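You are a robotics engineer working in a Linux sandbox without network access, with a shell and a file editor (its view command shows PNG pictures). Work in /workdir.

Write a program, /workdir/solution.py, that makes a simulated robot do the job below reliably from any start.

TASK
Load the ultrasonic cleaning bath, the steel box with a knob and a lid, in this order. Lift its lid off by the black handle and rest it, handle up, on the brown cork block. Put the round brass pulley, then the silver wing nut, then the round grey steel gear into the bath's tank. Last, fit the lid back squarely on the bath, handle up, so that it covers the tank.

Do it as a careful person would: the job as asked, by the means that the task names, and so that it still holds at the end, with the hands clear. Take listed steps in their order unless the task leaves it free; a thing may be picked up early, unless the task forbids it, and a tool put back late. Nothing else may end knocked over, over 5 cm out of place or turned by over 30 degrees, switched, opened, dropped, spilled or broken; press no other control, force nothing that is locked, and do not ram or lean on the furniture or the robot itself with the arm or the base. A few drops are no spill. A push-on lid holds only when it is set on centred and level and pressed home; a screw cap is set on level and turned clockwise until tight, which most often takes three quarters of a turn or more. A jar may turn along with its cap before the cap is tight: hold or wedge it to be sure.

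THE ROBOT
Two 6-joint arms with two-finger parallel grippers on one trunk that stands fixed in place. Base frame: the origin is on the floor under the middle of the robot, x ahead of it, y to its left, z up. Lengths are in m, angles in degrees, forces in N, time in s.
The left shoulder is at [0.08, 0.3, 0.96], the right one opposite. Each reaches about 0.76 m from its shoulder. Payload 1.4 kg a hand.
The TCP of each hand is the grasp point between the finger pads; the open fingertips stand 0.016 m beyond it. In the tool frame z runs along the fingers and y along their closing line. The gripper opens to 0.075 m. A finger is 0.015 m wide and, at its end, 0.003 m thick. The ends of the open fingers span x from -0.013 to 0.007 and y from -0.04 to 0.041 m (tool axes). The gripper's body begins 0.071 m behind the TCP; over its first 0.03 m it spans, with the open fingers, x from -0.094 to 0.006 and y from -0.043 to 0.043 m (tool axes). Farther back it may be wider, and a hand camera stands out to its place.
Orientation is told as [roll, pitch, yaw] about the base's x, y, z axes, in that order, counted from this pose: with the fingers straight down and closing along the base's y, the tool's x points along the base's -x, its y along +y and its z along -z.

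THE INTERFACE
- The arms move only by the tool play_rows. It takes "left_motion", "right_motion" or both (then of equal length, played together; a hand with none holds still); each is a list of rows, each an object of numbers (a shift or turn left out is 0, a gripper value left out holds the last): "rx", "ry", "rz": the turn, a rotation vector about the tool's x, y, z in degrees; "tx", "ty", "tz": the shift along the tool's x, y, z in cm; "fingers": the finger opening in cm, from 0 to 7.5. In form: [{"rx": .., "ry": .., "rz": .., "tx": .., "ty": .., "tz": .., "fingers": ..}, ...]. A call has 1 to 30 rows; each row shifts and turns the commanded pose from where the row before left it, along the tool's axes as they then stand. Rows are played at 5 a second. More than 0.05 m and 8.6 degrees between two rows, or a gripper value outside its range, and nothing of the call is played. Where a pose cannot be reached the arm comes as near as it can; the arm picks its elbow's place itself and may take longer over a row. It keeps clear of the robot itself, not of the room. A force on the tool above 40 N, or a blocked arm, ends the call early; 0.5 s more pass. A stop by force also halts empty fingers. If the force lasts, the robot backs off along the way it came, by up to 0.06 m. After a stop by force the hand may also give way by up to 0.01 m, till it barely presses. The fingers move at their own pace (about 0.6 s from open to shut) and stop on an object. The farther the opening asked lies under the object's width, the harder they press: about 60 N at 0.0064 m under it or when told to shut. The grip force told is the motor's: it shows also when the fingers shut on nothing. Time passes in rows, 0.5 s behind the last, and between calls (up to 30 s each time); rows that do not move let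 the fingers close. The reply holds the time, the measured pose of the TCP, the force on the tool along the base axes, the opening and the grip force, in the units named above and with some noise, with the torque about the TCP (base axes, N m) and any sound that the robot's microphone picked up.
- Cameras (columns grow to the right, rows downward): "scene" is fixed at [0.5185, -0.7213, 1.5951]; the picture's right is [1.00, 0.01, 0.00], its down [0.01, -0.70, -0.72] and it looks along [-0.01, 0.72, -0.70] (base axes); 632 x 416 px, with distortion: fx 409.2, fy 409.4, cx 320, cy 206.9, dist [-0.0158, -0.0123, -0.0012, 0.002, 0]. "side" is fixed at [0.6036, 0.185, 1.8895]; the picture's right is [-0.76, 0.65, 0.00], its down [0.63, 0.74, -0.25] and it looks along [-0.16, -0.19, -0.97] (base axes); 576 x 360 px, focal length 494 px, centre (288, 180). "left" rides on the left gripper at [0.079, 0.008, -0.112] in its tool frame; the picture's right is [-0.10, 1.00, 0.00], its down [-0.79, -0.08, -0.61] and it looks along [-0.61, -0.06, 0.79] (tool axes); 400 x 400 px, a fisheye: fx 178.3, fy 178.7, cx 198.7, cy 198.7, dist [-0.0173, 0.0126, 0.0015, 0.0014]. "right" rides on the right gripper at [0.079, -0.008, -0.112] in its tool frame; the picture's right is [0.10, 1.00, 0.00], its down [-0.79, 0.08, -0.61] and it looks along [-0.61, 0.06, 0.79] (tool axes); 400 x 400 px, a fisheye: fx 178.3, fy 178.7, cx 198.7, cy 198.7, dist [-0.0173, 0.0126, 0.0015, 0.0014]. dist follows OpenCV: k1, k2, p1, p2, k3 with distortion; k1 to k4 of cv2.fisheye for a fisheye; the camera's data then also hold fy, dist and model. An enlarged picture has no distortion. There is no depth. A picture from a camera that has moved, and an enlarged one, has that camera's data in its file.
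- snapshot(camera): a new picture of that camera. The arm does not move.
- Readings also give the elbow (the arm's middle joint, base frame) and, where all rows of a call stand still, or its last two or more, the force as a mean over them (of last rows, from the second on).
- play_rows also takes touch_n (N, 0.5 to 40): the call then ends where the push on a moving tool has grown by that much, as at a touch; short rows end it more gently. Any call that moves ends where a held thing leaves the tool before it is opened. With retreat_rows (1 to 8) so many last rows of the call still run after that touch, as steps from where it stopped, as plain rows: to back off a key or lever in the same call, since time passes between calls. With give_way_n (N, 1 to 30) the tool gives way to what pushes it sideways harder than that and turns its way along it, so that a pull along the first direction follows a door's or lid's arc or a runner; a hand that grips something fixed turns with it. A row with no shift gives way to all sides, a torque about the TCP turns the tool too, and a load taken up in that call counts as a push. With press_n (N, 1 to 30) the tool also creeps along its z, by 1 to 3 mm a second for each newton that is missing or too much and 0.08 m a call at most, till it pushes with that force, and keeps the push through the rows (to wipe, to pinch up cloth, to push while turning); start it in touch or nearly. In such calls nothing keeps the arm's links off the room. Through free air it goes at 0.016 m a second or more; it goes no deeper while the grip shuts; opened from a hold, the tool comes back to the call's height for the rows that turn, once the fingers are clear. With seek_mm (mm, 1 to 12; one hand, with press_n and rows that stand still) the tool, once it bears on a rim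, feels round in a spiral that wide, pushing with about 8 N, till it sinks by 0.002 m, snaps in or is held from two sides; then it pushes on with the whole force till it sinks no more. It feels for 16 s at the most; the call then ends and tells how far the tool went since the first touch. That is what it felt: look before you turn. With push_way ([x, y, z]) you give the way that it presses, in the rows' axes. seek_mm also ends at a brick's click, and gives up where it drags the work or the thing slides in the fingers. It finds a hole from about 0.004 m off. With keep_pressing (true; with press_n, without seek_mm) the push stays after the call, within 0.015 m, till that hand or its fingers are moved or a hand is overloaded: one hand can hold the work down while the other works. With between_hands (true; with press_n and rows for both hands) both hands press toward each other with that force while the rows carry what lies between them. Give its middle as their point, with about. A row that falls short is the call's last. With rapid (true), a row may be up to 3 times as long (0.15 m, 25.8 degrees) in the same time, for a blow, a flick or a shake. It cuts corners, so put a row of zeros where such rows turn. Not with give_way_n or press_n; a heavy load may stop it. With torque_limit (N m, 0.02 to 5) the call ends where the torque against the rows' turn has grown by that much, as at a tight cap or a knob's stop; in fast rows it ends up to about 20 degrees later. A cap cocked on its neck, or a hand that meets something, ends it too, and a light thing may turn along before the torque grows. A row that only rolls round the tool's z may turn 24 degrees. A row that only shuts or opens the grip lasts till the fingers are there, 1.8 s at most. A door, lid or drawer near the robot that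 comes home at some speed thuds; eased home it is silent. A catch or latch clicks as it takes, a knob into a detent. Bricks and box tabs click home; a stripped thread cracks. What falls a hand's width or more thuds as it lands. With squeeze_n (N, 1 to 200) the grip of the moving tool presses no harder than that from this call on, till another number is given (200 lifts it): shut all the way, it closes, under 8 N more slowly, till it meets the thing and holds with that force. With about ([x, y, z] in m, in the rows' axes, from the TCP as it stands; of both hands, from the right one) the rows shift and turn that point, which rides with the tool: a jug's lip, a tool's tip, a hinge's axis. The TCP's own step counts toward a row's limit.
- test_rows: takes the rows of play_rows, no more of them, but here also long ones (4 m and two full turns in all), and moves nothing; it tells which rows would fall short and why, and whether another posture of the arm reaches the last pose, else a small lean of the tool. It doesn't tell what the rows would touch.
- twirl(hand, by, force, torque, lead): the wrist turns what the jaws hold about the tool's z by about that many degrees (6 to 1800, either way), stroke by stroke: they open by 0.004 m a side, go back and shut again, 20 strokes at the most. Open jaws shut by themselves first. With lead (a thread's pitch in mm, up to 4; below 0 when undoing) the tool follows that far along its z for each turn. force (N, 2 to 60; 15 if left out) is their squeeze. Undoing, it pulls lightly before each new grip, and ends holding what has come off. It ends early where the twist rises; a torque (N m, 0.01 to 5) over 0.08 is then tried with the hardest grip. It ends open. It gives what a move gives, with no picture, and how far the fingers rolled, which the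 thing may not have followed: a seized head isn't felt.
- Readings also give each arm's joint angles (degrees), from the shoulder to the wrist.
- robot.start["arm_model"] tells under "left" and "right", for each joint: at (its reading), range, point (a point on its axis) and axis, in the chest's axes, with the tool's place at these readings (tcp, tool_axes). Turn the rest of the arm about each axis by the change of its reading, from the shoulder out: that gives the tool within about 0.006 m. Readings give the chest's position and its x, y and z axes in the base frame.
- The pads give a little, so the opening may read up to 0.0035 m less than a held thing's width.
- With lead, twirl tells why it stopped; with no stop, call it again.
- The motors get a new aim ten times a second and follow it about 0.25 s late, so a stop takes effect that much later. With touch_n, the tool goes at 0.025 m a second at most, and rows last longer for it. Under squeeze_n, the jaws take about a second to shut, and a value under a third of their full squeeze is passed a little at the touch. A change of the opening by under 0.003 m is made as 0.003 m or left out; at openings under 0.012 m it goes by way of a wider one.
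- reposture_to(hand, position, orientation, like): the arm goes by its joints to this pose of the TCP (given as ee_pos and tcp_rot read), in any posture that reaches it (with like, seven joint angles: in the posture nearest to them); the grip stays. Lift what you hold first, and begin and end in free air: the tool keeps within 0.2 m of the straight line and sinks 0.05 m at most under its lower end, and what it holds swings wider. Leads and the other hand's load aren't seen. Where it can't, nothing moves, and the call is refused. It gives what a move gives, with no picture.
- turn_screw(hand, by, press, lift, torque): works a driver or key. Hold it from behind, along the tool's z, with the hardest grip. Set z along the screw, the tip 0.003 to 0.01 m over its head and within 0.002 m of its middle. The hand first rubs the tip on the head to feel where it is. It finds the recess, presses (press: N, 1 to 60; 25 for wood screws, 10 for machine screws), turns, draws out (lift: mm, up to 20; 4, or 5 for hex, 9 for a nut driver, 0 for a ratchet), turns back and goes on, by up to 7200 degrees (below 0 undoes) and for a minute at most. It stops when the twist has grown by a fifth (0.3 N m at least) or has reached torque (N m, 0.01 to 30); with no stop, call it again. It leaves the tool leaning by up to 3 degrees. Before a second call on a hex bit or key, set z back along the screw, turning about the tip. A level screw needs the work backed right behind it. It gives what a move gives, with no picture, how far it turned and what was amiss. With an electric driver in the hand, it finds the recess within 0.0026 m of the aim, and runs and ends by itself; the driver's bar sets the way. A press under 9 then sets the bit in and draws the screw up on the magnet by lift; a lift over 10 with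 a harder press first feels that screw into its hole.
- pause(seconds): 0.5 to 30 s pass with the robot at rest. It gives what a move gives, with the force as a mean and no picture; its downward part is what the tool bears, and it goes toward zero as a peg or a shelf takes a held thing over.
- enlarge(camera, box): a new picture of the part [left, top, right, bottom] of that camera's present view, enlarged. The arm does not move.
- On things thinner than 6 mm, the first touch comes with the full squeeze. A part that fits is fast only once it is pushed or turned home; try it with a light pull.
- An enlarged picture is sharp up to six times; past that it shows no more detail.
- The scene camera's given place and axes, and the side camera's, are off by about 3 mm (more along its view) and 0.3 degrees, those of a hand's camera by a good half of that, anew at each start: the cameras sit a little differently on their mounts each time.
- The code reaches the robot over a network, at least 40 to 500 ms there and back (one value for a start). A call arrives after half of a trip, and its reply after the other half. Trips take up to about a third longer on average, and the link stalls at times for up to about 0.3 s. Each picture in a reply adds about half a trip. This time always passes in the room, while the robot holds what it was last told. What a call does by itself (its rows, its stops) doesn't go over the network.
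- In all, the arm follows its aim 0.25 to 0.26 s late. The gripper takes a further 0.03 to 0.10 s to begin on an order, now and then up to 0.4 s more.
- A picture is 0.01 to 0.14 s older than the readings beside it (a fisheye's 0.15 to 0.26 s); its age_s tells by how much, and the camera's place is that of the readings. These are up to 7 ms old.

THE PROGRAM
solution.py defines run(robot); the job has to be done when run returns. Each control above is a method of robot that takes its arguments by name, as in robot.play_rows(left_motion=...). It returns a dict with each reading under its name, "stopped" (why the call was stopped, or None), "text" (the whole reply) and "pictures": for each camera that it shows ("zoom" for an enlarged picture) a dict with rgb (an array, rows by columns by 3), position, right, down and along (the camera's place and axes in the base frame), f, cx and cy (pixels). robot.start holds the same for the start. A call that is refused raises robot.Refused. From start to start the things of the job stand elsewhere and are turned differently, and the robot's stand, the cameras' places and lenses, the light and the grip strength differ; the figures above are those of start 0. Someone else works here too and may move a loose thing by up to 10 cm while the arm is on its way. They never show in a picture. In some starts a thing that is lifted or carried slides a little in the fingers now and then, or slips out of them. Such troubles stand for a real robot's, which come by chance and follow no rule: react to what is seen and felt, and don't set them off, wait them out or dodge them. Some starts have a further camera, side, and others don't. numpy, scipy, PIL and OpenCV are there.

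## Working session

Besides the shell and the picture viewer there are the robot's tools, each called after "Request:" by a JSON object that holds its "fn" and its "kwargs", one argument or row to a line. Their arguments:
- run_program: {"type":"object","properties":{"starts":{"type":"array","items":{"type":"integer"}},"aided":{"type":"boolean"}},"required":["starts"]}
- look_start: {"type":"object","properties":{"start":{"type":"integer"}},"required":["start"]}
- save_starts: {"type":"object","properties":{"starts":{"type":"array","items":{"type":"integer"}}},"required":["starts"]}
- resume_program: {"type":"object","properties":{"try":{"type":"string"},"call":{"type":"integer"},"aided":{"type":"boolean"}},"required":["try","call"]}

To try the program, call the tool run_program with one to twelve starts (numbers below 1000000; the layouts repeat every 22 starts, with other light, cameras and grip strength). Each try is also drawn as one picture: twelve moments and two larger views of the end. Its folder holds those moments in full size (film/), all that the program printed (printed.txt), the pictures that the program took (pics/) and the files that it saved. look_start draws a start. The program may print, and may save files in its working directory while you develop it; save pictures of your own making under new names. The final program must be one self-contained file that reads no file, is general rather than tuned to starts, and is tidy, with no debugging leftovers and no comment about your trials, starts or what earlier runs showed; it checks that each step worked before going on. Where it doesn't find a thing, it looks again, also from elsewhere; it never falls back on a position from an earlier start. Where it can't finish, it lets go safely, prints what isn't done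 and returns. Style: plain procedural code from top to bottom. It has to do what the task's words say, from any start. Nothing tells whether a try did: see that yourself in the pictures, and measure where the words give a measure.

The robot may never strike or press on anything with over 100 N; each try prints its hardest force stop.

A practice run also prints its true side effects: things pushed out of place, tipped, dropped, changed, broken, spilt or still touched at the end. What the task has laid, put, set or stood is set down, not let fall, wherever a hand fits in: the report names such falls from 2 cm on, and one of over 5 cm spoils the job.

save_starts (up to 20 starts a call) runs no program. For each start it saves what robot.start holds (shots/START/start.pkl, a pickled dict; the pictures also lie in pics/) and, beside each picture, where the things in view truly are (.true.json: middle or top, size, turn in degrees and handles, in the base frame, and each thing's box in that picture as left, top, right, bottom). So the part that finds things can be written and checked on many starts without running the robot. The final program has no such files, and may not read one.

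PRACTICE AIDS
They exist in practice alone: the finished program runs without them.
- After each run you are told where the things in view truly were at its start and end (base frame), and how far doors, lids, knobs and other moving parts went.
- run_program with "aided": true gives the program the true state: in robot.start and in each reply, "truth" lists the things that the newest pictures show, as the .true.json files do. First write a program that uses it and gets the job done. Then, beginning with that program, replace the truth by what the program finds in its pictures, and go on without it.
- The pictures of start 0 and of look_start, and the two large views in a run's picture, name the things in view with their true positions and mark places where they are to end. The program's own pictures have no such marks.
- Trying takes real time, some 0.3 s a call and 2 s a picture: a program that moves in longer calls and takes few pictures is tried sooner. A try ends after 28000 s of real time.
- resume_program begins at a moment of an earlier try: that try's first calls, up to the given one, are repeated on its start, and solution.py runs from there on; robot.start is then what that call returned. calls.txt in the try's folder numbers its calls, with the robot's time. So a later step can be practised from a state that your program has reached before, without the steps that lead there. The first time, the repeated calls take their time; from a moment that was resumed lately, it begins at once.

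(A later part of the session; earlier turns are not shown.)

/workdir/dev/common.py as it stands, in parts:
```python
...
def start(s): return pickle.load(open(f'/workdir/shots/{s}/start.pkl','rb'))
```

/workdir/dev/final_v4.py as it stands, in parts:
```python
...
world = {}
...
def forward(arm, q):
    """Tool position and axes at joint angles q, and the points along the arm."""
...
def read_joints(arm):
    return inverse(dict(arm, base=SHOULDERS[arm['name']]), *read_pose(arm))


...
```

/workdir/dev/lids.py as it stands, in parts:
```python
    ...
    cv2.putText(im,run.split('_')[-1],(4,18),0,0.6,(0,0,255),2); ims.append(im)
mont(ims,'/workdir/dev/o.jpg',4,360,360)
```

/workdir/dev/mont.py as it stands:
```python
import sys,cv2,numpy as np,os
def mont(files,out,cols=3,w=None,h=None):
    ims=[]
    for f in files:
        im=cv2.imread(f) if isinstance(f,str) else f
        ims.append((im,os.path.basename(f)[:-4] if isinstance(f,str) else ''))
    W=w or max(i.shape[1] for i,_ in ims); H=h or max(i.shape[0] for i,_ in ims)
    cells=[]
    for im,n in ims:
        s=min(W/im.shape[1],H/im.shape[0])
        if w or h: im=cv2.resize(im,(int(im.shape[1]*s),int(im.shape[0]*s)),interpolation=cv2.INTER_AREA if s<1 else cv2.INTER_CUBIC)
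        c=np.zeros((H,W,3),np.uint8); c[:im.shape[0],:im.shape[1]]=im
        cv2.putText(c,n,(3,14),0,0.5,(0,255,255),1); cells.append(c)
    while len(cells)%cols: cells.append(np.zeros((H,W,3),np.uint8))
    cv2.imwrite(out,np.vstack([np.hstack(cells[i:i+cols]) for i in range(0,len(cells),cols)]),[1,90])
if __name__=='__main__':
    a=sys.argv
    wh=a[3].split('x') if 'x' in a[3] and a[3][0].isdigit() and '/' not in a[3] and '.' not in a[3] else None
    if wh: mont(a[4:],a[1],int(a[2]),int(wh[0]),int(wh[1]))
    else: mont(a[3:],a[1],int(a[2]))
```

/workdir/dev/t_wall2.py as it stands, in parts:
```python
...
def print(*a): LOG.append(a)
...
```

```bash
cd /workdir && python3 - <<'E'
import sys,glob,cv2,numpy as np
sys.path.insert(0,'dev')
from mont import mont
fs=sorted(f for f in glob.glob('runs/032_start278/pics/*.png') if 245<=int(f.split('/')[-1][:3])<=390)
print(fs)
ims=[]
for f in fs:
    im=cv2.imread(f); im=(255*(im/255.)**0.75).astype(np.uint8)
    s=min(420/im.shape[1],400/im.shape[0]); im=cv2.resize(im,None,fx=s,fy=s,interpolation=cv2.INTER_AREA)
    cv2.putText(im,f.split('/')[-1],(4,18),0,0.6,(0,0,255),2); ims.append(im)
mont(ims,'dev/o.jpg',4,420,400)
fs=sorted(glob.glob('runs/032_start262/pics/*.png'))[-16:]
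ims=[]
for f in fs:
    im=cv2.imread(f); im=(255*(im/255.)**0.75).astype(np.uint8)
    s=min(420/im.shape[1],400/im.shape[0]); im=cv2.resize(im,None,fx=s,fy=s,interpolation=cv2.INTER_AREA)
    cv2.putText(im,f.split('/')[-1],(4,18),0,0.6,(0,0,255),2); ims.append(im)
mont(ims,'dev/o2.jpg',4,420,400)
E
grep -n -v play_rows runs/032_start262/calls.txt | tail -22; grep -n -v play_rows runs/032_start278/calls.txt | tail -24
```

```text
['runs/032_start278/pics/248_zoom.png', 'runs/032_start278/pics/251_zoom.png', 'runs/032_start278/pics/254_right.png', 'runs/032_start278/pics/255_zoom.png', 'runs/032_start278/pics/259_zoom.png', 'runs/032_start278/pics/286_zoom.png', 'runs/032_start278/pics/287_right.png', 'runs/032_start278/pics/326_zoom.png', 'runs/032_start278/pics/330_zoom.png', 'runs/032_start278/pics/332_left.png', 'runs/032_start278/pics/337_left.png', 'runs/032_start278/pics/361_zoom.png', 'runs/032_start278/pics/368_left.png', 'runs/032_start278/pics/387_zoom.png']
124:124 288.6 s enlarge
127:127 296.6 s enlarge
139:139 326.4 s enlarge
140:140 326.8 s snapshot
159:159 375.4 s enlarge
162:162 379.6 s enlarge
164:164 383.8 s snapshot
165:165 384.3 s enlarge
168:168 389.8 s enlarge
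180:180 419.2 s enlarge
181:181 419.6 s snapshot
198:198 458.9 s enlarge
200:200 464.1 s enlarge
203:203 473.7 s snapshot
206:206 481.7 s snapshot
211:211 491.5 s reposture_to
218:218 507.1 s enlarge
221:221 516.3 s snapshot
224:224 524.4 s snapshot
247:247 579.0 s enlarge
251:251 589.4 s snapshot
271:271 629.0 s enlarge
144:144 327.3 s enlarge
146:146 331.3 s snapshot
148:148 335.9 s enlarge
150:150 339.6 s enlarge
154:154 346.5 s enlarge
156:156 351.1 s snapshot
158:158 355.9 s enlarge
163:163 367.8 s enlarge
184:184 413.8 s enlarge
185:185 414.2 s snapshot
208:208 468.2 s enlarge
211:211 472.2 s enlarge
214:214 484.3 s snapshot
215:215 484.6 s enlarge
219:219 492.2 s enlarge
244:244 539.2 s enlarge
245:245 539.4 s snapshot
281:281 633.7 s enlarge
284:284 644.1 s enlarge
286:286 648.5 s snapshot
291:291 664.0 s snapshot
314:314 715.0 s enlarge
320:320 728.1 s snapshot
338:338 761.4 s enlarge
```

View /workdir/dev/o.jpg

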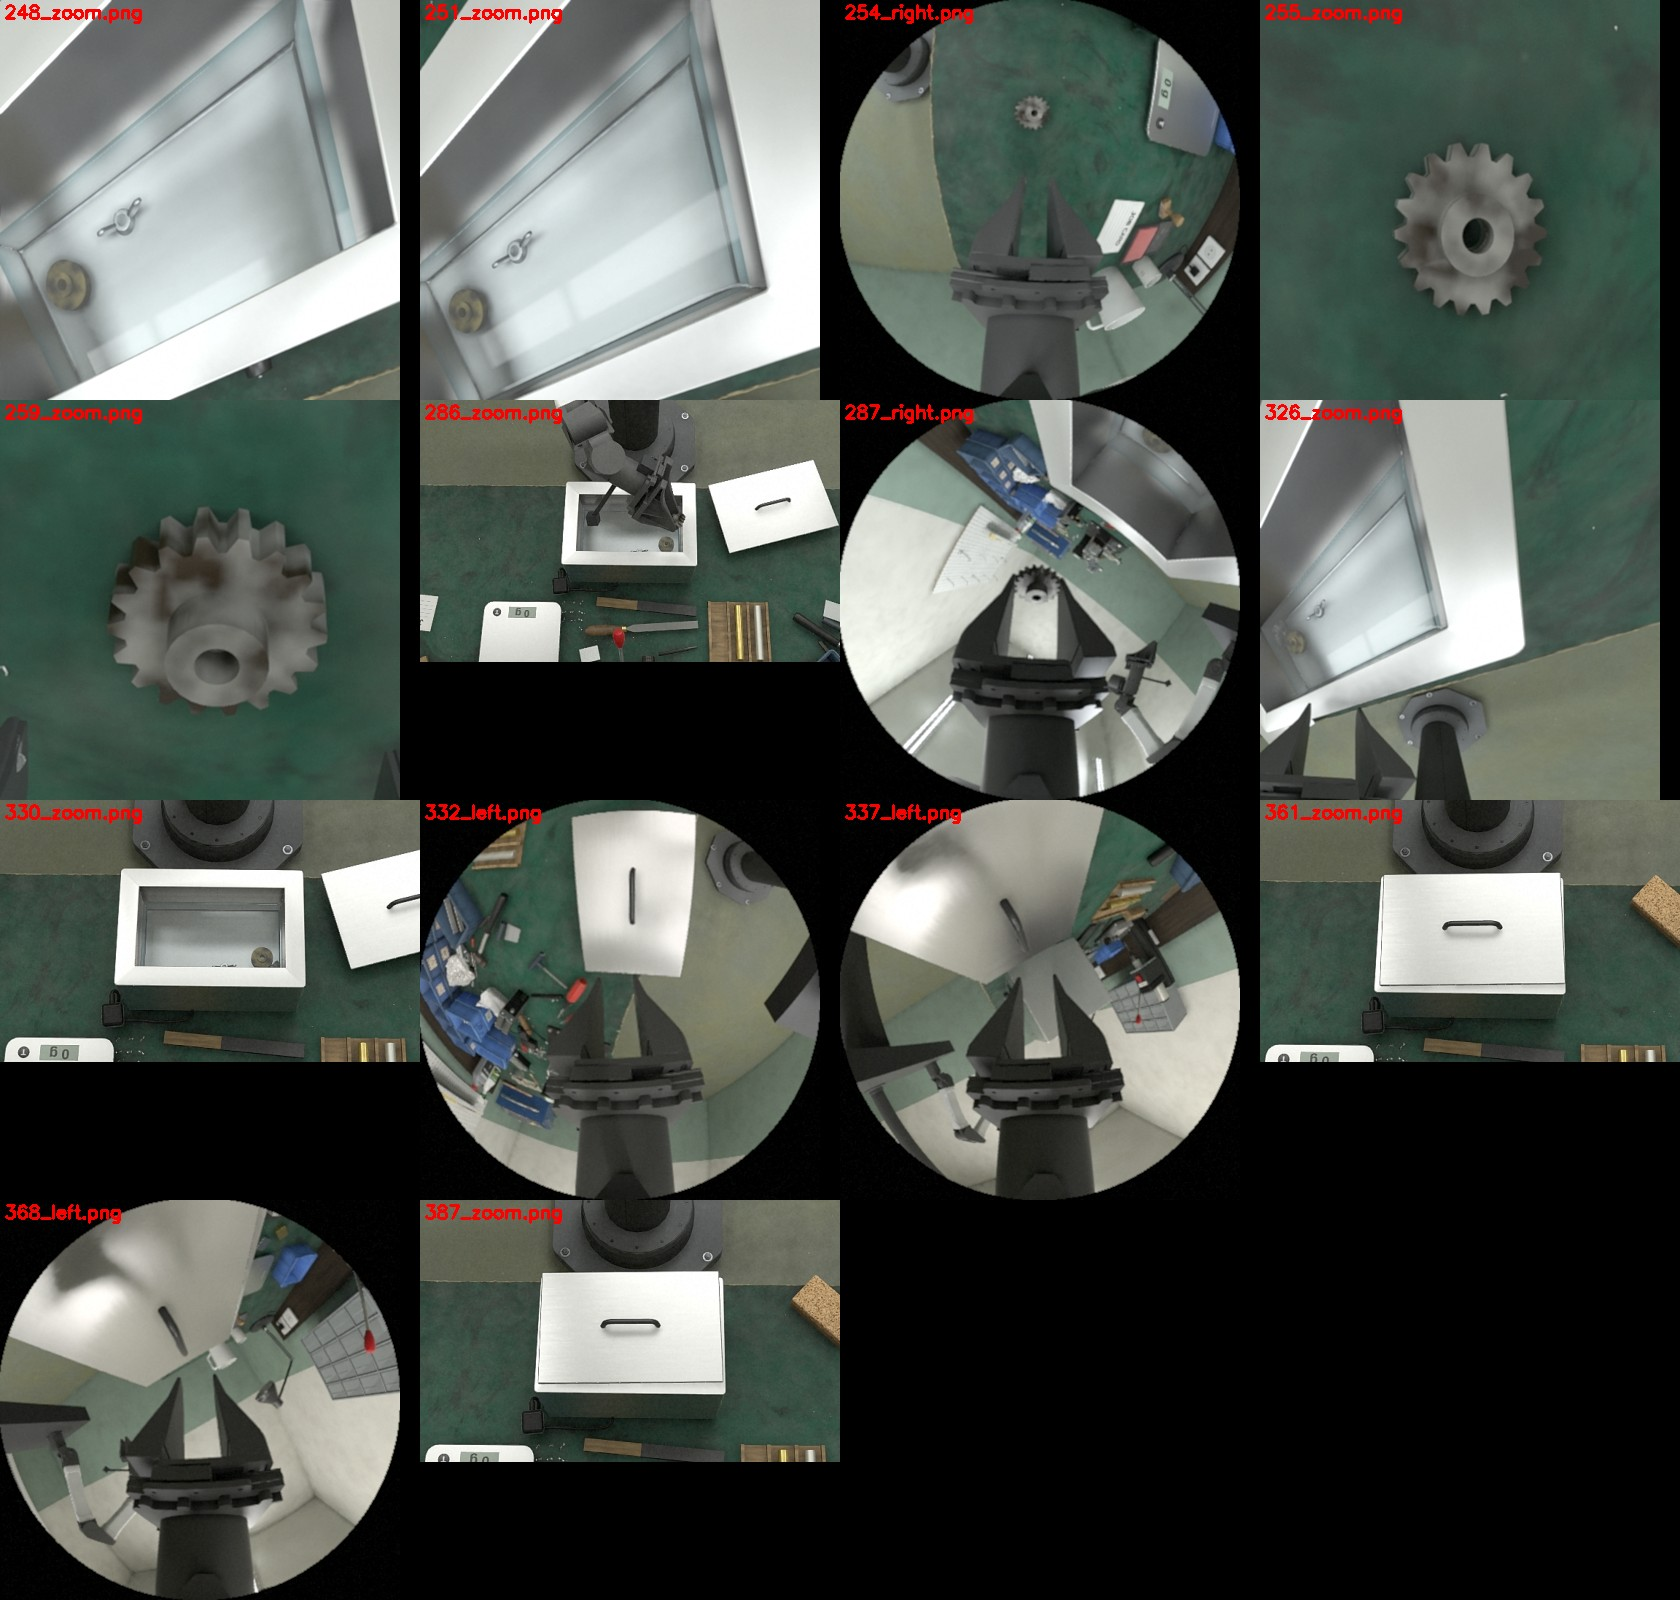

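View /workdir/dev/o2.jpg

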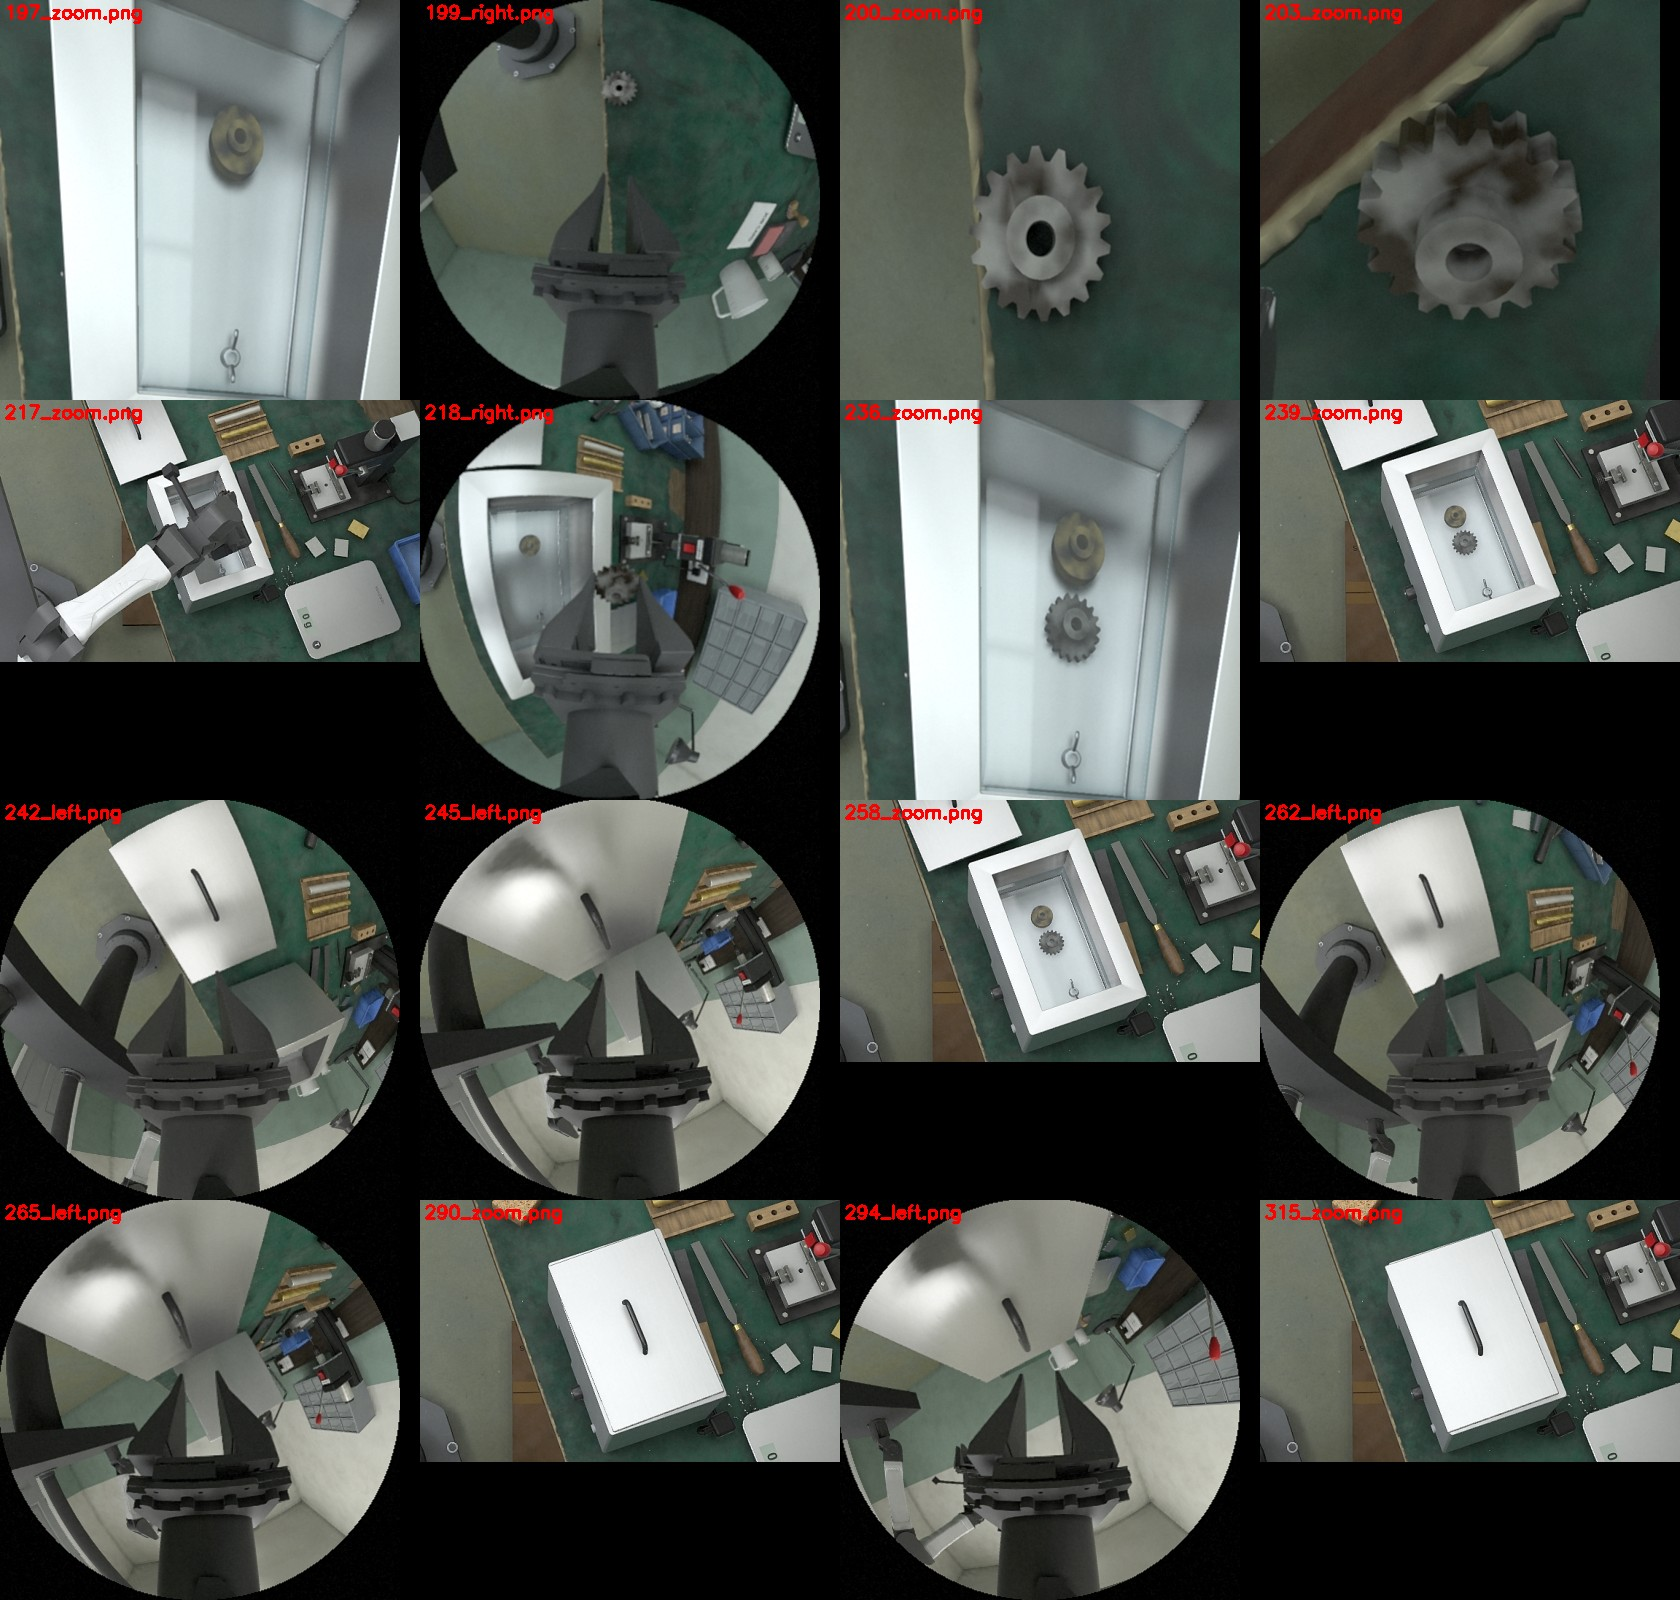

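```bash
cd /workdir && for n in 248 251 326; do cat runs/032_start278/pics/${n}_zoom.json | tr -d ' \n' | cut -c1-600; echo; done; sed -n 245,284p runs/032_start278/calls.txt | awk '{printf "%s:%s ", $1,$2}'; python3 - <<'E'
import cv2,numpy as np
a=cv2.imread('runs/032_start278/pics/326_zoom.png');b=cv2.imread('runs/032_start278/pics/251_zoom.png')
print(a.shape,b.shape)
h,w=a.shape[:2]
c=a[int(h*.45):int(h*.75),0:int(w*.3)]
c=cv2.resize(c,(700,700),interpolation=cv2.INTER_CUBIC)
h,w=b.shape[:2]
d=b[int(h*.55):int(h*.95),0:int(w*.4)]
d=cv2.resize(d,(700,700),interpolation=cv2.INTER_CUBIC)
cv2.imwrite('dev/o.jpg',np.hstack([d,c]))
E
```

```text
{"position":[0.5082,-0.0444,1.1672],"right":[-0.398,-0.8371,-0.3751],"down":[-0.8897,0.2524,0.3803],"along":[-0.2237,0.4852,-0.8453],"f":366.4,"cx":149.8,"cy":504.4,"age_s":0.253}

{"position":[0.5438,-0.0799,1.155],"right":[-0.4217,-0.7312,-0.5362],"down":[-0.8781,0.1819,0.4425],"along":[-0.226,0.6574,-0.7188],"f":337.2,"cx":72.8,"cy":490.9,"age_s":0.23}

{"position":[0.5316,-0.0867,1.0927],"right":[-0.4181,-0.7327,-0.5369],"down":[-0.8798,0.1795,0.4402],"along":[-0.2262,0.6565,-0.7196],"f":151.4,"cx":75.0,"cy":324.6,"age_s":0.233}

245:539.4 246:543.5 247:545.1 248:547.5 249:550.0 250:551.8 251:554.4 252:556.5 253:558.1 254:559.7 255:561.4 256:563.4 257:565.0 258:567.2 259:570.2 260:572.5 261:575.7 262:579.2 263:581.6 264:585.2 265:588.5 266:591.1 267:595.0 268:598.3 269:600.9 270:605.0 271:608.2 272:610.6 273:614.7 274:617.7 275:620.4 276:623.3 277:625.9 278:628.6 279:631.0 280:633.6 281:633.7 282:640.7 283:643.9 284:644.1 (400, 400, 3) (400, 400, 3)
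```

View /workdir/dev/o.jpg

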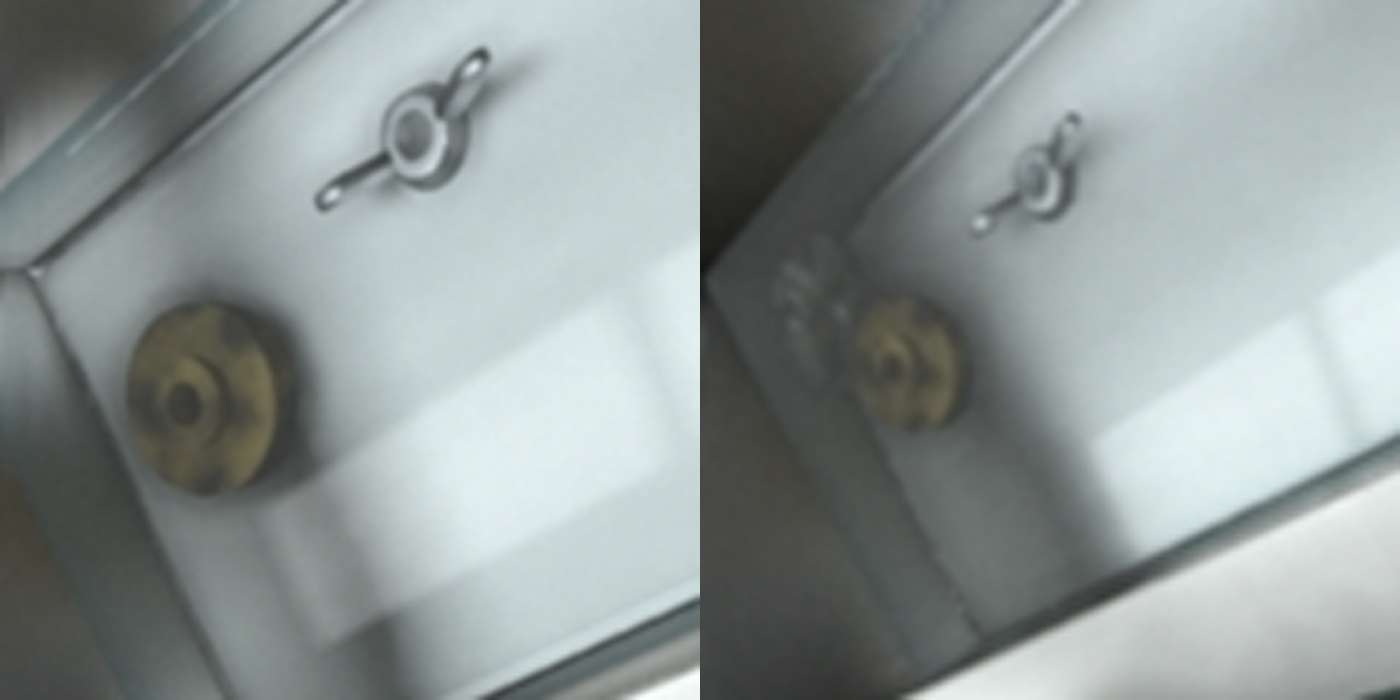

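```bash
cd /workdir && cat dev/devtail.py; cat dev/log.sh; cat > solution.py <<'E'
def run(robot):
    print(robot.start['text'])
    r = robot.play_rows(right_motion=[{'tx': 0.0}] * 2)
    print(r['text'])
E
```

```text
import pickle as _pk, builtins as _b, time as _time
np.set_printoptions(linewidth=220,suppress=True,precision=1,legacy='1.25')
_L=open('dev.txt','w'); _P=[]; _SEEN={}
def print(*a):
    t=' '.join(map(str,a)); _L.write('[%d %.0f] '%(_N[0],world.get('reading',{}).get('time_s',0))+t+'\n'); _L.flush()
    if t.startswith(('FAIL','STOP','Not done','SOUND','REACH','Done')): _b.print(t[:200])
_N=[0]; NOSIDE=2
class _Robot:
    def __init__(s,r):
        s.r=r; s.start=r.start; s.Refused=r.Refused
        if NOSIDE and int(r.start['pictures']['scene']['rgb'].sum())%NOSIDE==0: r.start['pictures'].pop('side',None); _L.write('no side\n')
    def __getattr__(s,n):
        def f(**k):
            _N[0]+=1; r=getattr(s.r,n)(**k)
            if r.get('stopped'): print('TEXT',r['text'][:900].replace('\n',' | '))
            for key in r:
                if 'sound' in key: print('SOUND',r[key])
                if 'reach' in key: print('REACH',key,r[key])
            for t in r.get('truth') or []:
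                if t['name'] in ('bath lid','sanding block','ultrasonic bath',*PARTS):
                    o=_SEEN.get(t['name']); _SEEN[t['name']]=t
                    if o and t['name'] in ('sanding block','ultrasonic bath',*PARTS) and o['centre'][2]<0.8+0.1*(t['name'][0]=='u') and np.linalg.norm(np.subtract(o['centre'],t['centre'])[:2])>0.002 and abs(t['centre'][2]-o['centre'][2])<0.008: print('MOVED',t['name'],o['centre'],t['centre'],o['yaw'],t['yaw'])
            return r
        return f
_prepare=prepare
def prepare(picture,arm=None):
    p=_prepare(picture,arm); return p
_snapshot,_enlarge=snapshot,enlarge
def _keep(p,camera):
    if p is not None: _P.append(dict(p,call=_N[0],camera=camera,jpg=cv2.imencode('.png',p['rgb'])[1],rgb=None,hidden=np.packbits(p['hidden']),things={**{k:v.copy() for k,v in world.items() if isinstance(v,np.ndarray)},**{k:v['pose'] for k,v in world['parts'].items()}},truth=dict(_SEEN)))
    return p
def snapshot(camera): return _keep(_snapshot(camera),camera)
def enlarge(camera,points): return _keep(_enlarge(camera,points),camera)
def watch(tag,pose,arm,name=None,held=None):
    if 'truth' not in world['robot'].start: return
    if tag in ('carry','lifted','bottom'): _keep(_snapshot(arm['name']),arm['name'])
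    name=name or ('sanding block' if tag=='block' else 'bath lid'); t=_SEEN.get(name)
    if t is None: return
    if held is not None: p,R=hand_pose(arm); pose=np.r_[p+R@held,0,0,0]
    c=np.array(t['centre'])-[0,0,{'bath lid':0.013,'sanding block':-0.015}.get(name,0)]
    print('    TRUE',tag,(c-pose[:3])*1000,'yaw %.0f'%((t['yaw']-np.degrees(pose[3])+90)%180-90),'tilt',t['tilt'],'z',t['centre'][2])
_run=run
def run(robot):
    t=_time.process_time()
    try: _run(_Robot(robot))
    finally:
        print('cpu',round(_time.process_time()-t),'drift',[np.degrees(a['aim']-read_joints(a)) for a in world['arms'].values()])
        _pk.dump(_P,open('pics.pkl','wb'))
#!/bin/bash
# usage: log.sh run from to
sed 's/array//g; s/  */ /g; s/\[ /[/g' runs/$1*/dev.txt | grep -v '^S \|TRUE tank\| note \|TEXT' | awk -F'[[ ]' -v a=${2:-0} -v b=${3:-9999} '$2>=a && $2<=b' | cut -c1-${4:-190}
```

Request:
{"fn": "resume_program", "kwargs": {
  "try": "032_start278",
  "call": 280
}}

```text
start 278: the program ran to its end; ended at 635 s after 1 calls; force stops 0; side effects: none; picture: runs/033_start278/film.png
truly, at the start (base frame, m): bath lid middle [0.59, 0.01, 0.976], turned -90.0 degrees; sanding block middle [0.509, 0.331, 0.795], turned 47.0 degrees; brass pulley middle [0.69, -0.24, 0.79], turned 154.0 degrees; wing nut middle [0.478, -0.253, 0.79], turned 50.0 degrees; steel gear middle [0.576, -0.299, 0.789], turned -97.0 degrees; ultrasonic bath middle [0.602, 0.01, 0.87], turned -90.0 degrees; ultrasonic bath power button middle [0.512, -0.085, 0.806], slid to -0.0 (shut 0.0, open 0.002); ultrasonic bath timer knob middle [0.506, -0.024, 0.812], turned to 0.0 degrees (shut 0.0, open 270.0); large screwdriver middle [0.594, 0.593, 0.792], turned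 -112.0 degrees; bath plug middle [0.702, -0.144, 0.8], turned -85.0 degrees; t-handle key middle [0.645, 0.535, 0.784], turned -35.0 degrees; digital scale tare button middle [0.759, -0.28, 0.799], slid to -0.0 (shut 0.0, open 0.002); bath cord middle [0.696, -0.095, 0.794]; sheet offcut middle [0.746, 0.455, 0.781], turned -90.0 degrees; small screwdriver middle [0.589, 0.656, 0.786], turned -128.0 degrees; aluminium bar middle [0.795, 0.289, 0.791], turned 87.0 degrees
truly, at the end (base frame, m): bath lid middle [0.512, 0.334, 0.826], turned -75.0 degrees; sanding block middle [0.509, 0.331, 0.795], turned 47.0 degrees; brass pulley middle [0.622, 0.087, 0.85], turned -126.0 degrees; bath top [0.602, 0.01, 0.84], turned -90.0 degrees; wing nut middle [0.636, 0.029, 0.85], turned -86.0 degrees; steel gear middle [0.647, 0.104, 0.859], turned -43.0 degrees; ultrasonic bath middle [0.602, 0.01, 0.87], turned -90.0 degrees; ultrasonic bath timer knob middle [0.506, -0.024, 0.812], turned to 0.0 degrees (shut 0.0, open 270.0); ultrasonic bath power button middle [0.512, -0.085, 0.806], slid to -0.0 (shut 0.0, open 0.002); bath cord middle [0.696, -0.095, 0.794]; bath plug middle [0.701, -0.144, 0.8], turned -85.0 degrees; emery stick middle [0.741, 0.045, 0.785], turned 85.0 degrees; hand file middle [0.788, 0.036, 0.791], turned 94.0 degrees; drill lever middle [0.886, 0.005, 1.043], turned to -0.0 degrees (shut 0.0, open 72.0); drill switch middle [0.889, 0.05, 0.972], turned to 0.0 degrees (shut 0.0, open 24.0); table clamp screw middle [0.857, 0.05, 0.816], turned to 0.0 degrees (shut 0.0, open 360.0)
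truly, parts that move: ultrasonic bath power button slides from 0 (shut) to 2 (open) mm: -0 at the start, -0 to -0 on the way, -0 at the end; ultrasonic bath timer knob turns from 0 (shut) to 270 (open) degrees: 0 at the start, 0 to 0 on the way, 0 at the end; digital scale tare button slides from 0 (shut) to 2 (open) mm: -0 at the start, -0 to -0 on the way, -0 at the end; feed handwheel turns from 0 (shut) to 360 (open) degrees: 0 at the start, 0 to 0 on the way, 0 at the end; tailstock handwheel turns from 0 (shut) to 360 (open) degrees: -0 at the start, -0 to -0 on the way, -0 at the end; drill lever turns from 0 (shut) to 72 (open) degrees: -0 at the start, -0 to -0 on the way, -0 at the end; drill switch turns from 0 (shut) to 24 (open) degrees: 0 at the start, 0 to 0 on the way, 0 at the end; motor shaft turns from 0 (shut) to 360 (open) degrees: -0 at the start, -0 to -0 on the way, -0 at the end
time_s: 633.6
left_ee_pos: [0.2046, 0.5042, 1.0362]
left_tcp_rot: [-0.4, -28.9, 55.0]
left_contact_force: [0.2, -0.4, -0.1]
left_moment: [-0.03, 0.01, 0.02]
left_gripper_width: 0.0263
left_grasp_force: 0.1
left_joint angles: [-55.0, -20.4, 0.0, 110.3, 61.2, 89.6, 0.0]
left_elbow: [0.0191, 0.2411, 1.2069]
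right_ee_pos: [0.5066, 0.0015, 0.9907]
right_tcp_rot: [-33.0, 2.2, 142.2]
right_contact_force: [-3.9, -3.7, -2.0]
right_moment: [0.01, -0.05, 0.04]
right_gripper_width: 0.0448
right_grasp_force: 0.1
right_joint angles: [36.5, 28.5, 0.0, 75.5, 43.5, 83.3, -104.4]
right_elbow: [0.1771, -0.213, 1.1921]
right joints allow a turn about the tool's z of: [230.0, -10.0]
chest position: [-0.0001, -0.0001, 0.9599]
chest axes: [[1.0, 0.0, 0.0], [0.0, 1.0, 0.0], [0.0, 0.0, 1.0]]
time_s: 634.6
left_ee_pos: [0.2046, 0.5042, 1.0362]
left_tcp_rot: [-0.4, -28.9, 55.0]
left_contact_force: [0.0, 0.1, 0.3]
left_mean force: [-0.15, -0.09, 0.13]
left_moment: [0.01, 0.02, -0.01]
left_gripper_width: 0.0263
left_grasp_force: 0.1
left_joint angles: [-55.0, -20.4, 0.0, 110.3, 61.2, 89.6, 0.0]
left_elbow: [0.0191, 0.2411, 1.2069]
right_ee_pos: [0.5066, 0.0016, 0.9907]
right_tcp_rot: [-33.0, 2.2, 142.2]
right_contact_force: [-4.8, -4.4, -1.7]
right_mean force: [-4.51, -3.58, -1.73]
right_moment: [-0.01, -0.06, 0.0]
right_gripper_width: 0.0448
right_grasp_force: 0.2
right_joint angles: [36.5, 28.5, 0.0, 75.5, 43.5, 83.3, -104.4]
right_elbow: [0.1771, -0.213, 1.1921]
right joints allow a turn about the tool's z of: [230.0, -10.0]
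chest position: [-0.0001, -0.0001, 0.9599]
chest axes: [[1.0, 0.0, 0.0], [0.0, 1.0, 0.0], [0.0, 0.0, 1.0]]
```

```bash
cd /workdir && cp dev/final_v4.py solution.py
```

```text
(no output)
```

```bash
cd /workdir && cat > solution.py <<'E'
def run(robot):
    print('\n'.join(l for l in robot.start['text'].split('\n') if not l.startswith(('left', 'chest'))))
E
```

```text
(no output)
```

Request:
{"fn": "resume_program", "kwargs": {
  "try": "032_start278",
  "call": 256
}}

```text
start 278: the program ran to its end; ended at 563 s after 0 calls; force stops 0; side effects: greasy gear is still touched; picture: runs/034_start278/film.png
truly, at the start (base frame, m): bath lid middle [0.59, 0.01, 0.976], turned -90.0 degrees; sanding block middle [0.509, 0.331, 0.795], turned 47.0 degrees; brass pulley middle [0.69, -0.24, 0.79], turned 154.0 degrees; wing nut middle [0.478, -0.253, 0.79], turned 50.0 degrees; steel gear middle [0.576, -0.299, 0.789], turned -97.0 degrees; ultrasonic bath middle [0.602, 0.01, 0.87], turned -90.0 degrees; ultrasonic bath power button middle [0.512, -0.085, 0.806], slid to -0.0 (shut 0.0, open 0.002); ultrasonic bath timer knob middle [0.506, -0.024, 0.812], turned to 0.0 degrees (shut 0.0, open 270.0); large screwdriver middle [0.594, 0.593, 0.792], turned -112.0 degrees; bath plug middle [0.702, -0.144, 0.8], turned -85.0 degrees; t-handle key middle [0.645, 0.535, 0.784], turned -35.0 degrees; digital scale tare button middle [0.759, -0.28, 0.799], slid to -0.0 (shut 0.0, open 0.002); bath cord middle [0.696, -0.095, 0.794]; sheet offcut middle [0.746, 0.455, 0.781], turned -90.0 degrees; small screwdriver middle [0.589, 0.656, 0.786], turned -128.0 degrees; aluminium bar middle [0.795, 0.289, 0.791], turned 87.0 degrees
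truly, at the end (base frame, m): bath lid middle [0.512, 0.334, 0.826], turned -75.0 degrees; sanding block middle [0.509, 0.331, 0.795], turned 47.0 degrees; brass pulley middle [0.62, 0.087, 0.85], turned -126.0 degrees; bath top [0.602, 0.01, 0.84], turned -90.0 degrees; wing nut middle [0.636, 0.029, 0.85], turned -86.0 degrees; steel gear middle [0.627, 0.088, 0.881], turned -16.0 degrees; ultrasonic bath middle [0.602, 0.01, 0.87], turned -90.0 degrees; emery stick middle [0.741, 0.045, 0.785], turned 85.0 degrees; ultrasonic bath timer knob middle [0.506, -0.024, 0.812], turned to 0.0 degrees (shut 0.0, open 270.0); bath cord middle [0.696, -0.095, 0.794]; ultrasonic bath power button middle [0.512, -0.085, 0.806], slid to -0.0 (shut 0.0, open 0.002); hand file middle [0.788, 0.036, 0.791], turned 94.0 degrees; centre punch middle [0.834, 0.115, 0.783], turned -79.0 degrees; table clamp screw middle [0.857, 0.05, 0.816], turned to 0.0 degrees (shut 0.0, open 360.0); bath plug middle [0.702, -0.144, 0.8], turned -85.0 degrees; brass bar middle [0.795, 0.246, 0.791], turned 86.0 degrees
truly, parts that move: ultrasonic bath power button slides from 0 (shut) to 2 (open) mm: -0 at the start, -0 to -0 on the way, -0 at the end; ultrasonic bath timer knob turns from 0 (shut) to 270 (open) degrees: 0 at the start, 0 to 0 on the way, 0 at the end; digital scale tare button slides from 0 (shut) to 2 (open) mm: -0 at the start, -0 to -0 on the way, -0 at the end; feed handwheel turns from 0 (shut) to 360 (open) degrees: 0 at the start, 0 to 0 on the way, 0 at the end; tailstock handwheel turns from 0 (shut) to 360 (open) degrees: -0 at the start, -0 to -0 on the way, -0 at the end; drill lever turns from 0 (shut) to 72 (open) degrees: -0 at the start, -0 to -0 on the way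, -0 at the end; drill switch turns from 0 (shut) to 24 (open) degrees: 0 at the start, 0 to 0 on the way, 0 at the end; motor shaft turns from 0 (shut) to 360 (open) degrees: -0 at the start, -0 to -0 on the way, -0 at the end
time_s: 563.4
right_ee_pos: [0.6179, 0.0868, 0.8989]
right_tcp_rot: [-25.4, -58.4, 93.5]
right_contact_force: [3.6, 1.5, 3.3]
right_moment: [-0.08, 0.13, 0.02]
right_gripper_width: 0.0367
right_grasp_force: 49.7
right_joint angles: [29.4, 62.1, 0.0, 48.0, 13.1, 59.7, -33.1]
right_elbow: [0.2811, -0.176, 1.0831]
right joints allow a turn about the tool's z of: [150.0, -80.0]
```

Request:
{"fn": "resume_program", "kwargs": {
  "try": "032_start278",
  "call": 258
}}

```text
start 278: the program ran to its end; ended at 567 s after 0 calls; force stops 0; side effects: none; picture: runs/035_start278/film.png
truly, at the start (base frame, m): bath lid middle [0.59, 0.01, 0.976], turned -90.0 degrees; sanding block middle [0.509, 0.331, 0.795], turned 47.0 degrees; brass pulley middle [0.69, -0.24, 0.79], turned 154.0 degrees; wing nut middle [0.478, -0.253, 0.79], turned 50.0 degrees; steel gear middle [0.576, -0.299, 0.789], turned -97.0 degrees; ultrasonic bath middle [0.602, 0.01, 0.87], turned -90.0 degrees; ultrasonic bath power button middle [0.512, -0.085, 0.806], slid to -0.0 (shut 0.0, open 0.002); ultrasonic bath timer knob middle [0.506, -0.024, 0.812], turned to 0.0 degrees (shut 0.0, open 270.0); large screwdriver middle [0.594, 0.593, 0.792], turned -112.0 degrees; bath plug middle [0.702, -0.144, 0.8], turned -85.0 degrees; t-handle key middle [0.645, 0.535, 0.784], turned -35.0 degrees; digital scale tare button middle [0.759, -0.28, 0.799], slid to -0.0 (shut 0.0, open 0.002); bath cord middle [0.696, -0.095, 0.794]; sheet offcut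 middle [0.746, 0.455, 0.781], turned -90.0 degrees; small screwdriver middle [0.589, 0.656, 0.786], turned -128.0 degrees; aluminium bar middle [0.795, 0.289, 0.791], turned 87.0 degrees
truly, at the end (base frame, m): bath lid middle [0.512, 0.334, 0.826], turned -75.0 degrees; sanding block middle [0.509, 0.331, 0.795], turned 47.0 degrees; brass pulley middle [0.62, 0.087, 0.85], turned -125.0 degrees; bath top [0.602, 0.01, 0.84], turned -90.0 degrees; wing nut middle [0.636, 0.029, 0.85], turned -86.0 degrees; steel gear middle [0.647, 0.104, 0.859], turned -43.0 degrees; ultrasonic bath middle [0.602, 0.01, 0.87], turned -90.0 degrees; emery stick middle [0.741, 0.045, 0.785], turned 85.0 degrees; bath cord middle [0.696, -0.095, 0.794]; hand file middle [0.788, 0.036, 0.791], turned 94.0 degrees; bath plug middle [0.702, -0.144, 0.8], turned -85.0 degrees; centre punch middle [0.834, 0.115, 0.783], turned -79.0 degrees; table clamp screw middle [0.857, 0.05, 0.816], turned to 0.0 degrees (shut 0.0, open 360.0); brass bar middle [0.795, 0.246, 0.791], turned 86.0 degrees; bar tray middle [0.795, 0.247, 0.785], turned -90.0 degrees; aluminium blank middle [0.845, -0.075, 0.786], turned -76.0 degrees
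truly, parts that move: ultrasonic bath power button slides from 0 (shut) to 2 (open) mm: -0 at the start, -0 to -0 on the way, -0 at the end; ultrasonic bath timer knob turns from 0 (shut) to 270 (open) degrees: 0 at the start, 0 to 0 on the way, 0 at the end; digital scale tare button slides from 0 (shut) to 2 (open) mm: -0 at the start, -0 to -0 on the way, -0 at the end; table clamp screw turns from 0 (shut) to 360 (open) degrees: 0 at the start, 0 to 0 on the way, 0 at the end
time_s: 567.2
right_ee_pos: [0.6061, 0.0781, 0.8876]
right_tcp_rot: [-22.6, -57.5, 90.8]
right_contact_force: [0.7, 0.3, -2.4]
right_moment: [0.02, -0.01, 0.02]
right_gripper_width: 0.0448
right_grasp_force: 0.1
right_joint angles: [29.3, 59.0, 0.0, 55.5, 10.5, 59.8, -33.1]
right_elbow: [0.2751, -0.18, 1.0961]
right joints allow a turn about the tool's z of: [150.0, -80.0]
```

Request:
{"fn": "resume_program", "kwargs": {
  "try": "032_start278",
  "call": 260
}}

```text
start 278: the program ran to its end; ended at 573 s after 0 calls; force stops 0; side effects: none; picture: runs/036_start278/film.png
truly, at the start (base frame, m): bath lid middle [0.59, 0.01, 0.976], turned -90.0 degrees; sanding block middle [0.509, 0.331, 0.795], turned 47.0 degrees; brass pulley middle [0.69, -0.24, 0.79], turned 154.0 degrees; wing nut middle [0.478, -0.253, 0.79], turned 50.0 degrees; steel gear middle [0.576, -0.299, 0.789], turned -97.0 degrees; ultrasonic bath middle [0.602, 0.01, 0.87], turned -90.0 degrees; ultrasonic bath power button middle [0.512, -0.085, 0.806], slid to -0.0 (shut 0.0, open 0.002); ultrasonic bath timer knob middle [0.506, -0.024, 0.812], turned to 0.0 degrees (shut 0.0, open 270.0); large screwdriver middle [0.594, 0.593, 0.792], turned -112.0 degrees; bath plug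 middle [0.702, -0.144, 0.8], turned -85.0 degrees; t-handle key middle [0.645, 0.535, 0.784], turned -35.0 degrees; digital scale tare button middle [0.759, -0.28, 0.799], slid to -0.0 (shut 0.0, open 0.002); bath cord middle [0.696, -0.095, 0.794]; sheet offcut middle [0.746, 0.455, 0.781], turned -90.0 degrees; small screwdriver middle [0.589, 0.656, 0.786], turned -128.0 degrees; aluminium bar middle [0.795, 0.289, 0.791], turned 87.0 degrees
truly, at the end (base frame, m): bath lid middle [0.512, 0.334, 0.826], turned -75.0 degrees; sanding block middle [0.509, 0.331, 0.795], turned 47.0 degrees; brass pulley middle [0.62, 0.087, 0.85], turned -125.0 degrees; bath top [0.602, 0.01, 0.84], turned -90.0 degrees; wing nut middle [0.636, 0.029, 0.85], turned -86.0 degrees; steel gear middle [0.647, 0.104, 0.859], turned -43.0 degrees; ultrasonic bath middle [0.602, 0.01, 0.87], turned -90.0 degrees; emery stick middle [0.741, 0.045, 0.785], turned 85.0 degrees; bath cord middle [0.696, -0.095, 0.794]; hand file middle [0.788, 0.036, 0.791], turned 94.0 degrees; centre punch middle [0.834, 0.115, 0.783], turned -79.0 degrees; bath plug middle [0.702, -0.144, 0.8], turned -85.0 degrees; table clamp screw middle [0.857, 0.05, 0.816], turned to 0.0 degrees (shut 0.0, open 360.0); brass bar middle [0.795, 0.246, 0.791], turned 86.0 degrees; bar tray middle [0.795, 0.247, 0.785], turned -90.0 degrees; aluminium blank middle [0.845, -0.075, 0.786], turned -76.0 degrees
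truly, parts that move: ultrasonic bath power button slides from 0 (shut) to 2 (open) mm: -0 at the start, -0 to -0 on the way, -0 at the end; ultrasonic bath timer knob turns from 0 (shut) to 270 (open) degrees: 0 at the start, 0 to 0 on the way, 0 at the end; digital scale tare button slides from 0 (shut) to 2 (open) mm: -0 at the start, -0 to -0 on the way, -0 at the end; table clamp screw turns from 0 (shut) to 360 (open) degrees: 0 at the start, 0 to 0 on the way, 0 at the end
time_s: 572.5
right_ee_pos: [0.611, 0.0829, 0.8902]
right_tcp_rot: [-25.3, -58.0, 93.2]
right_contact_force: [-2.4, -2.0, 0.2]
right_moment: [-0.01, -0.01, 0.06]
right_gripper_width: 0.0448
right_grasp_force: 0.1
right_joint angles: [29.5, 59.9, 0.0, 54.1, 9.6, 60.1, -33.2]
right_elbow: [0.2761, -0.178, 1.0921]
right joints allow a turn about the tool's z of: [150.0, -80.0]
```

```bash
cd /workdir && cp dev/final_v4.py solution.py
```

```text
(no output)
```

```bash
cd /workdir && cat > dev/tail_aim.py <<'E'

import builtins as _b
np.set_printoptions(linewidth=220,suppress=True,precision=1,legacy='1.25')
_L=open('aim.txt','w'); _N=[0]
_KNOWN=('time_s','left_','right_','chest','left joints allow','right joints allow','truth')
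class _Robot:
    def __init__(s,r): s.r=r; s.start=r.start; s.Refused=r.Refused
    def __getattr__(s,n):
        def f(**k):
            _N[0]+=1
            try: r=getattr(s.r,n)(**k)
            except s.Refused as e:
                _L.write('[%d] REFUSED %s %s\n'%(_N[0],n,e)); raise
            if n in('play_rows','reposture_to'):
                odd=[l for l in r['text'].split('\n') if not l.startswith(_KNOWN)]
                if odd or r.get('stopped'): _L.write('[%d] TEXT %s %s\n'%(_N[0],r.get('stopped'),' | '.join(odd)[:400]))
            return r
        return f
_play=play
def play(arm,rows,aim):
    import traceback
    ok=_play(arm,rows,aim)
    q=read_joints(arm); pa,Ra,_=forward(arm,arm['aim']); p,R,_=forward(arm,q)
    who='>'.join(f.name for f in traceback.extract_stack()[-6:-1] if f.name not in('aim_along',))
    _L.write('[%d %.1f] %s n%d aim %s lead %s dp %s %s\n'%(_N[0],world['reading']['time_s'],arm['name'][0],len(rows),np.degrees(arm['aim']),np.degrees(arm['aim']-q),(pa-p)*1000,who)); _L.flush()
    return ok
_run=run
def run(robot): _run(_Robot(robot))
E
cat dev/final_v4.py dev/tail_aim.py > solution.py
```

```text
(no output)
```

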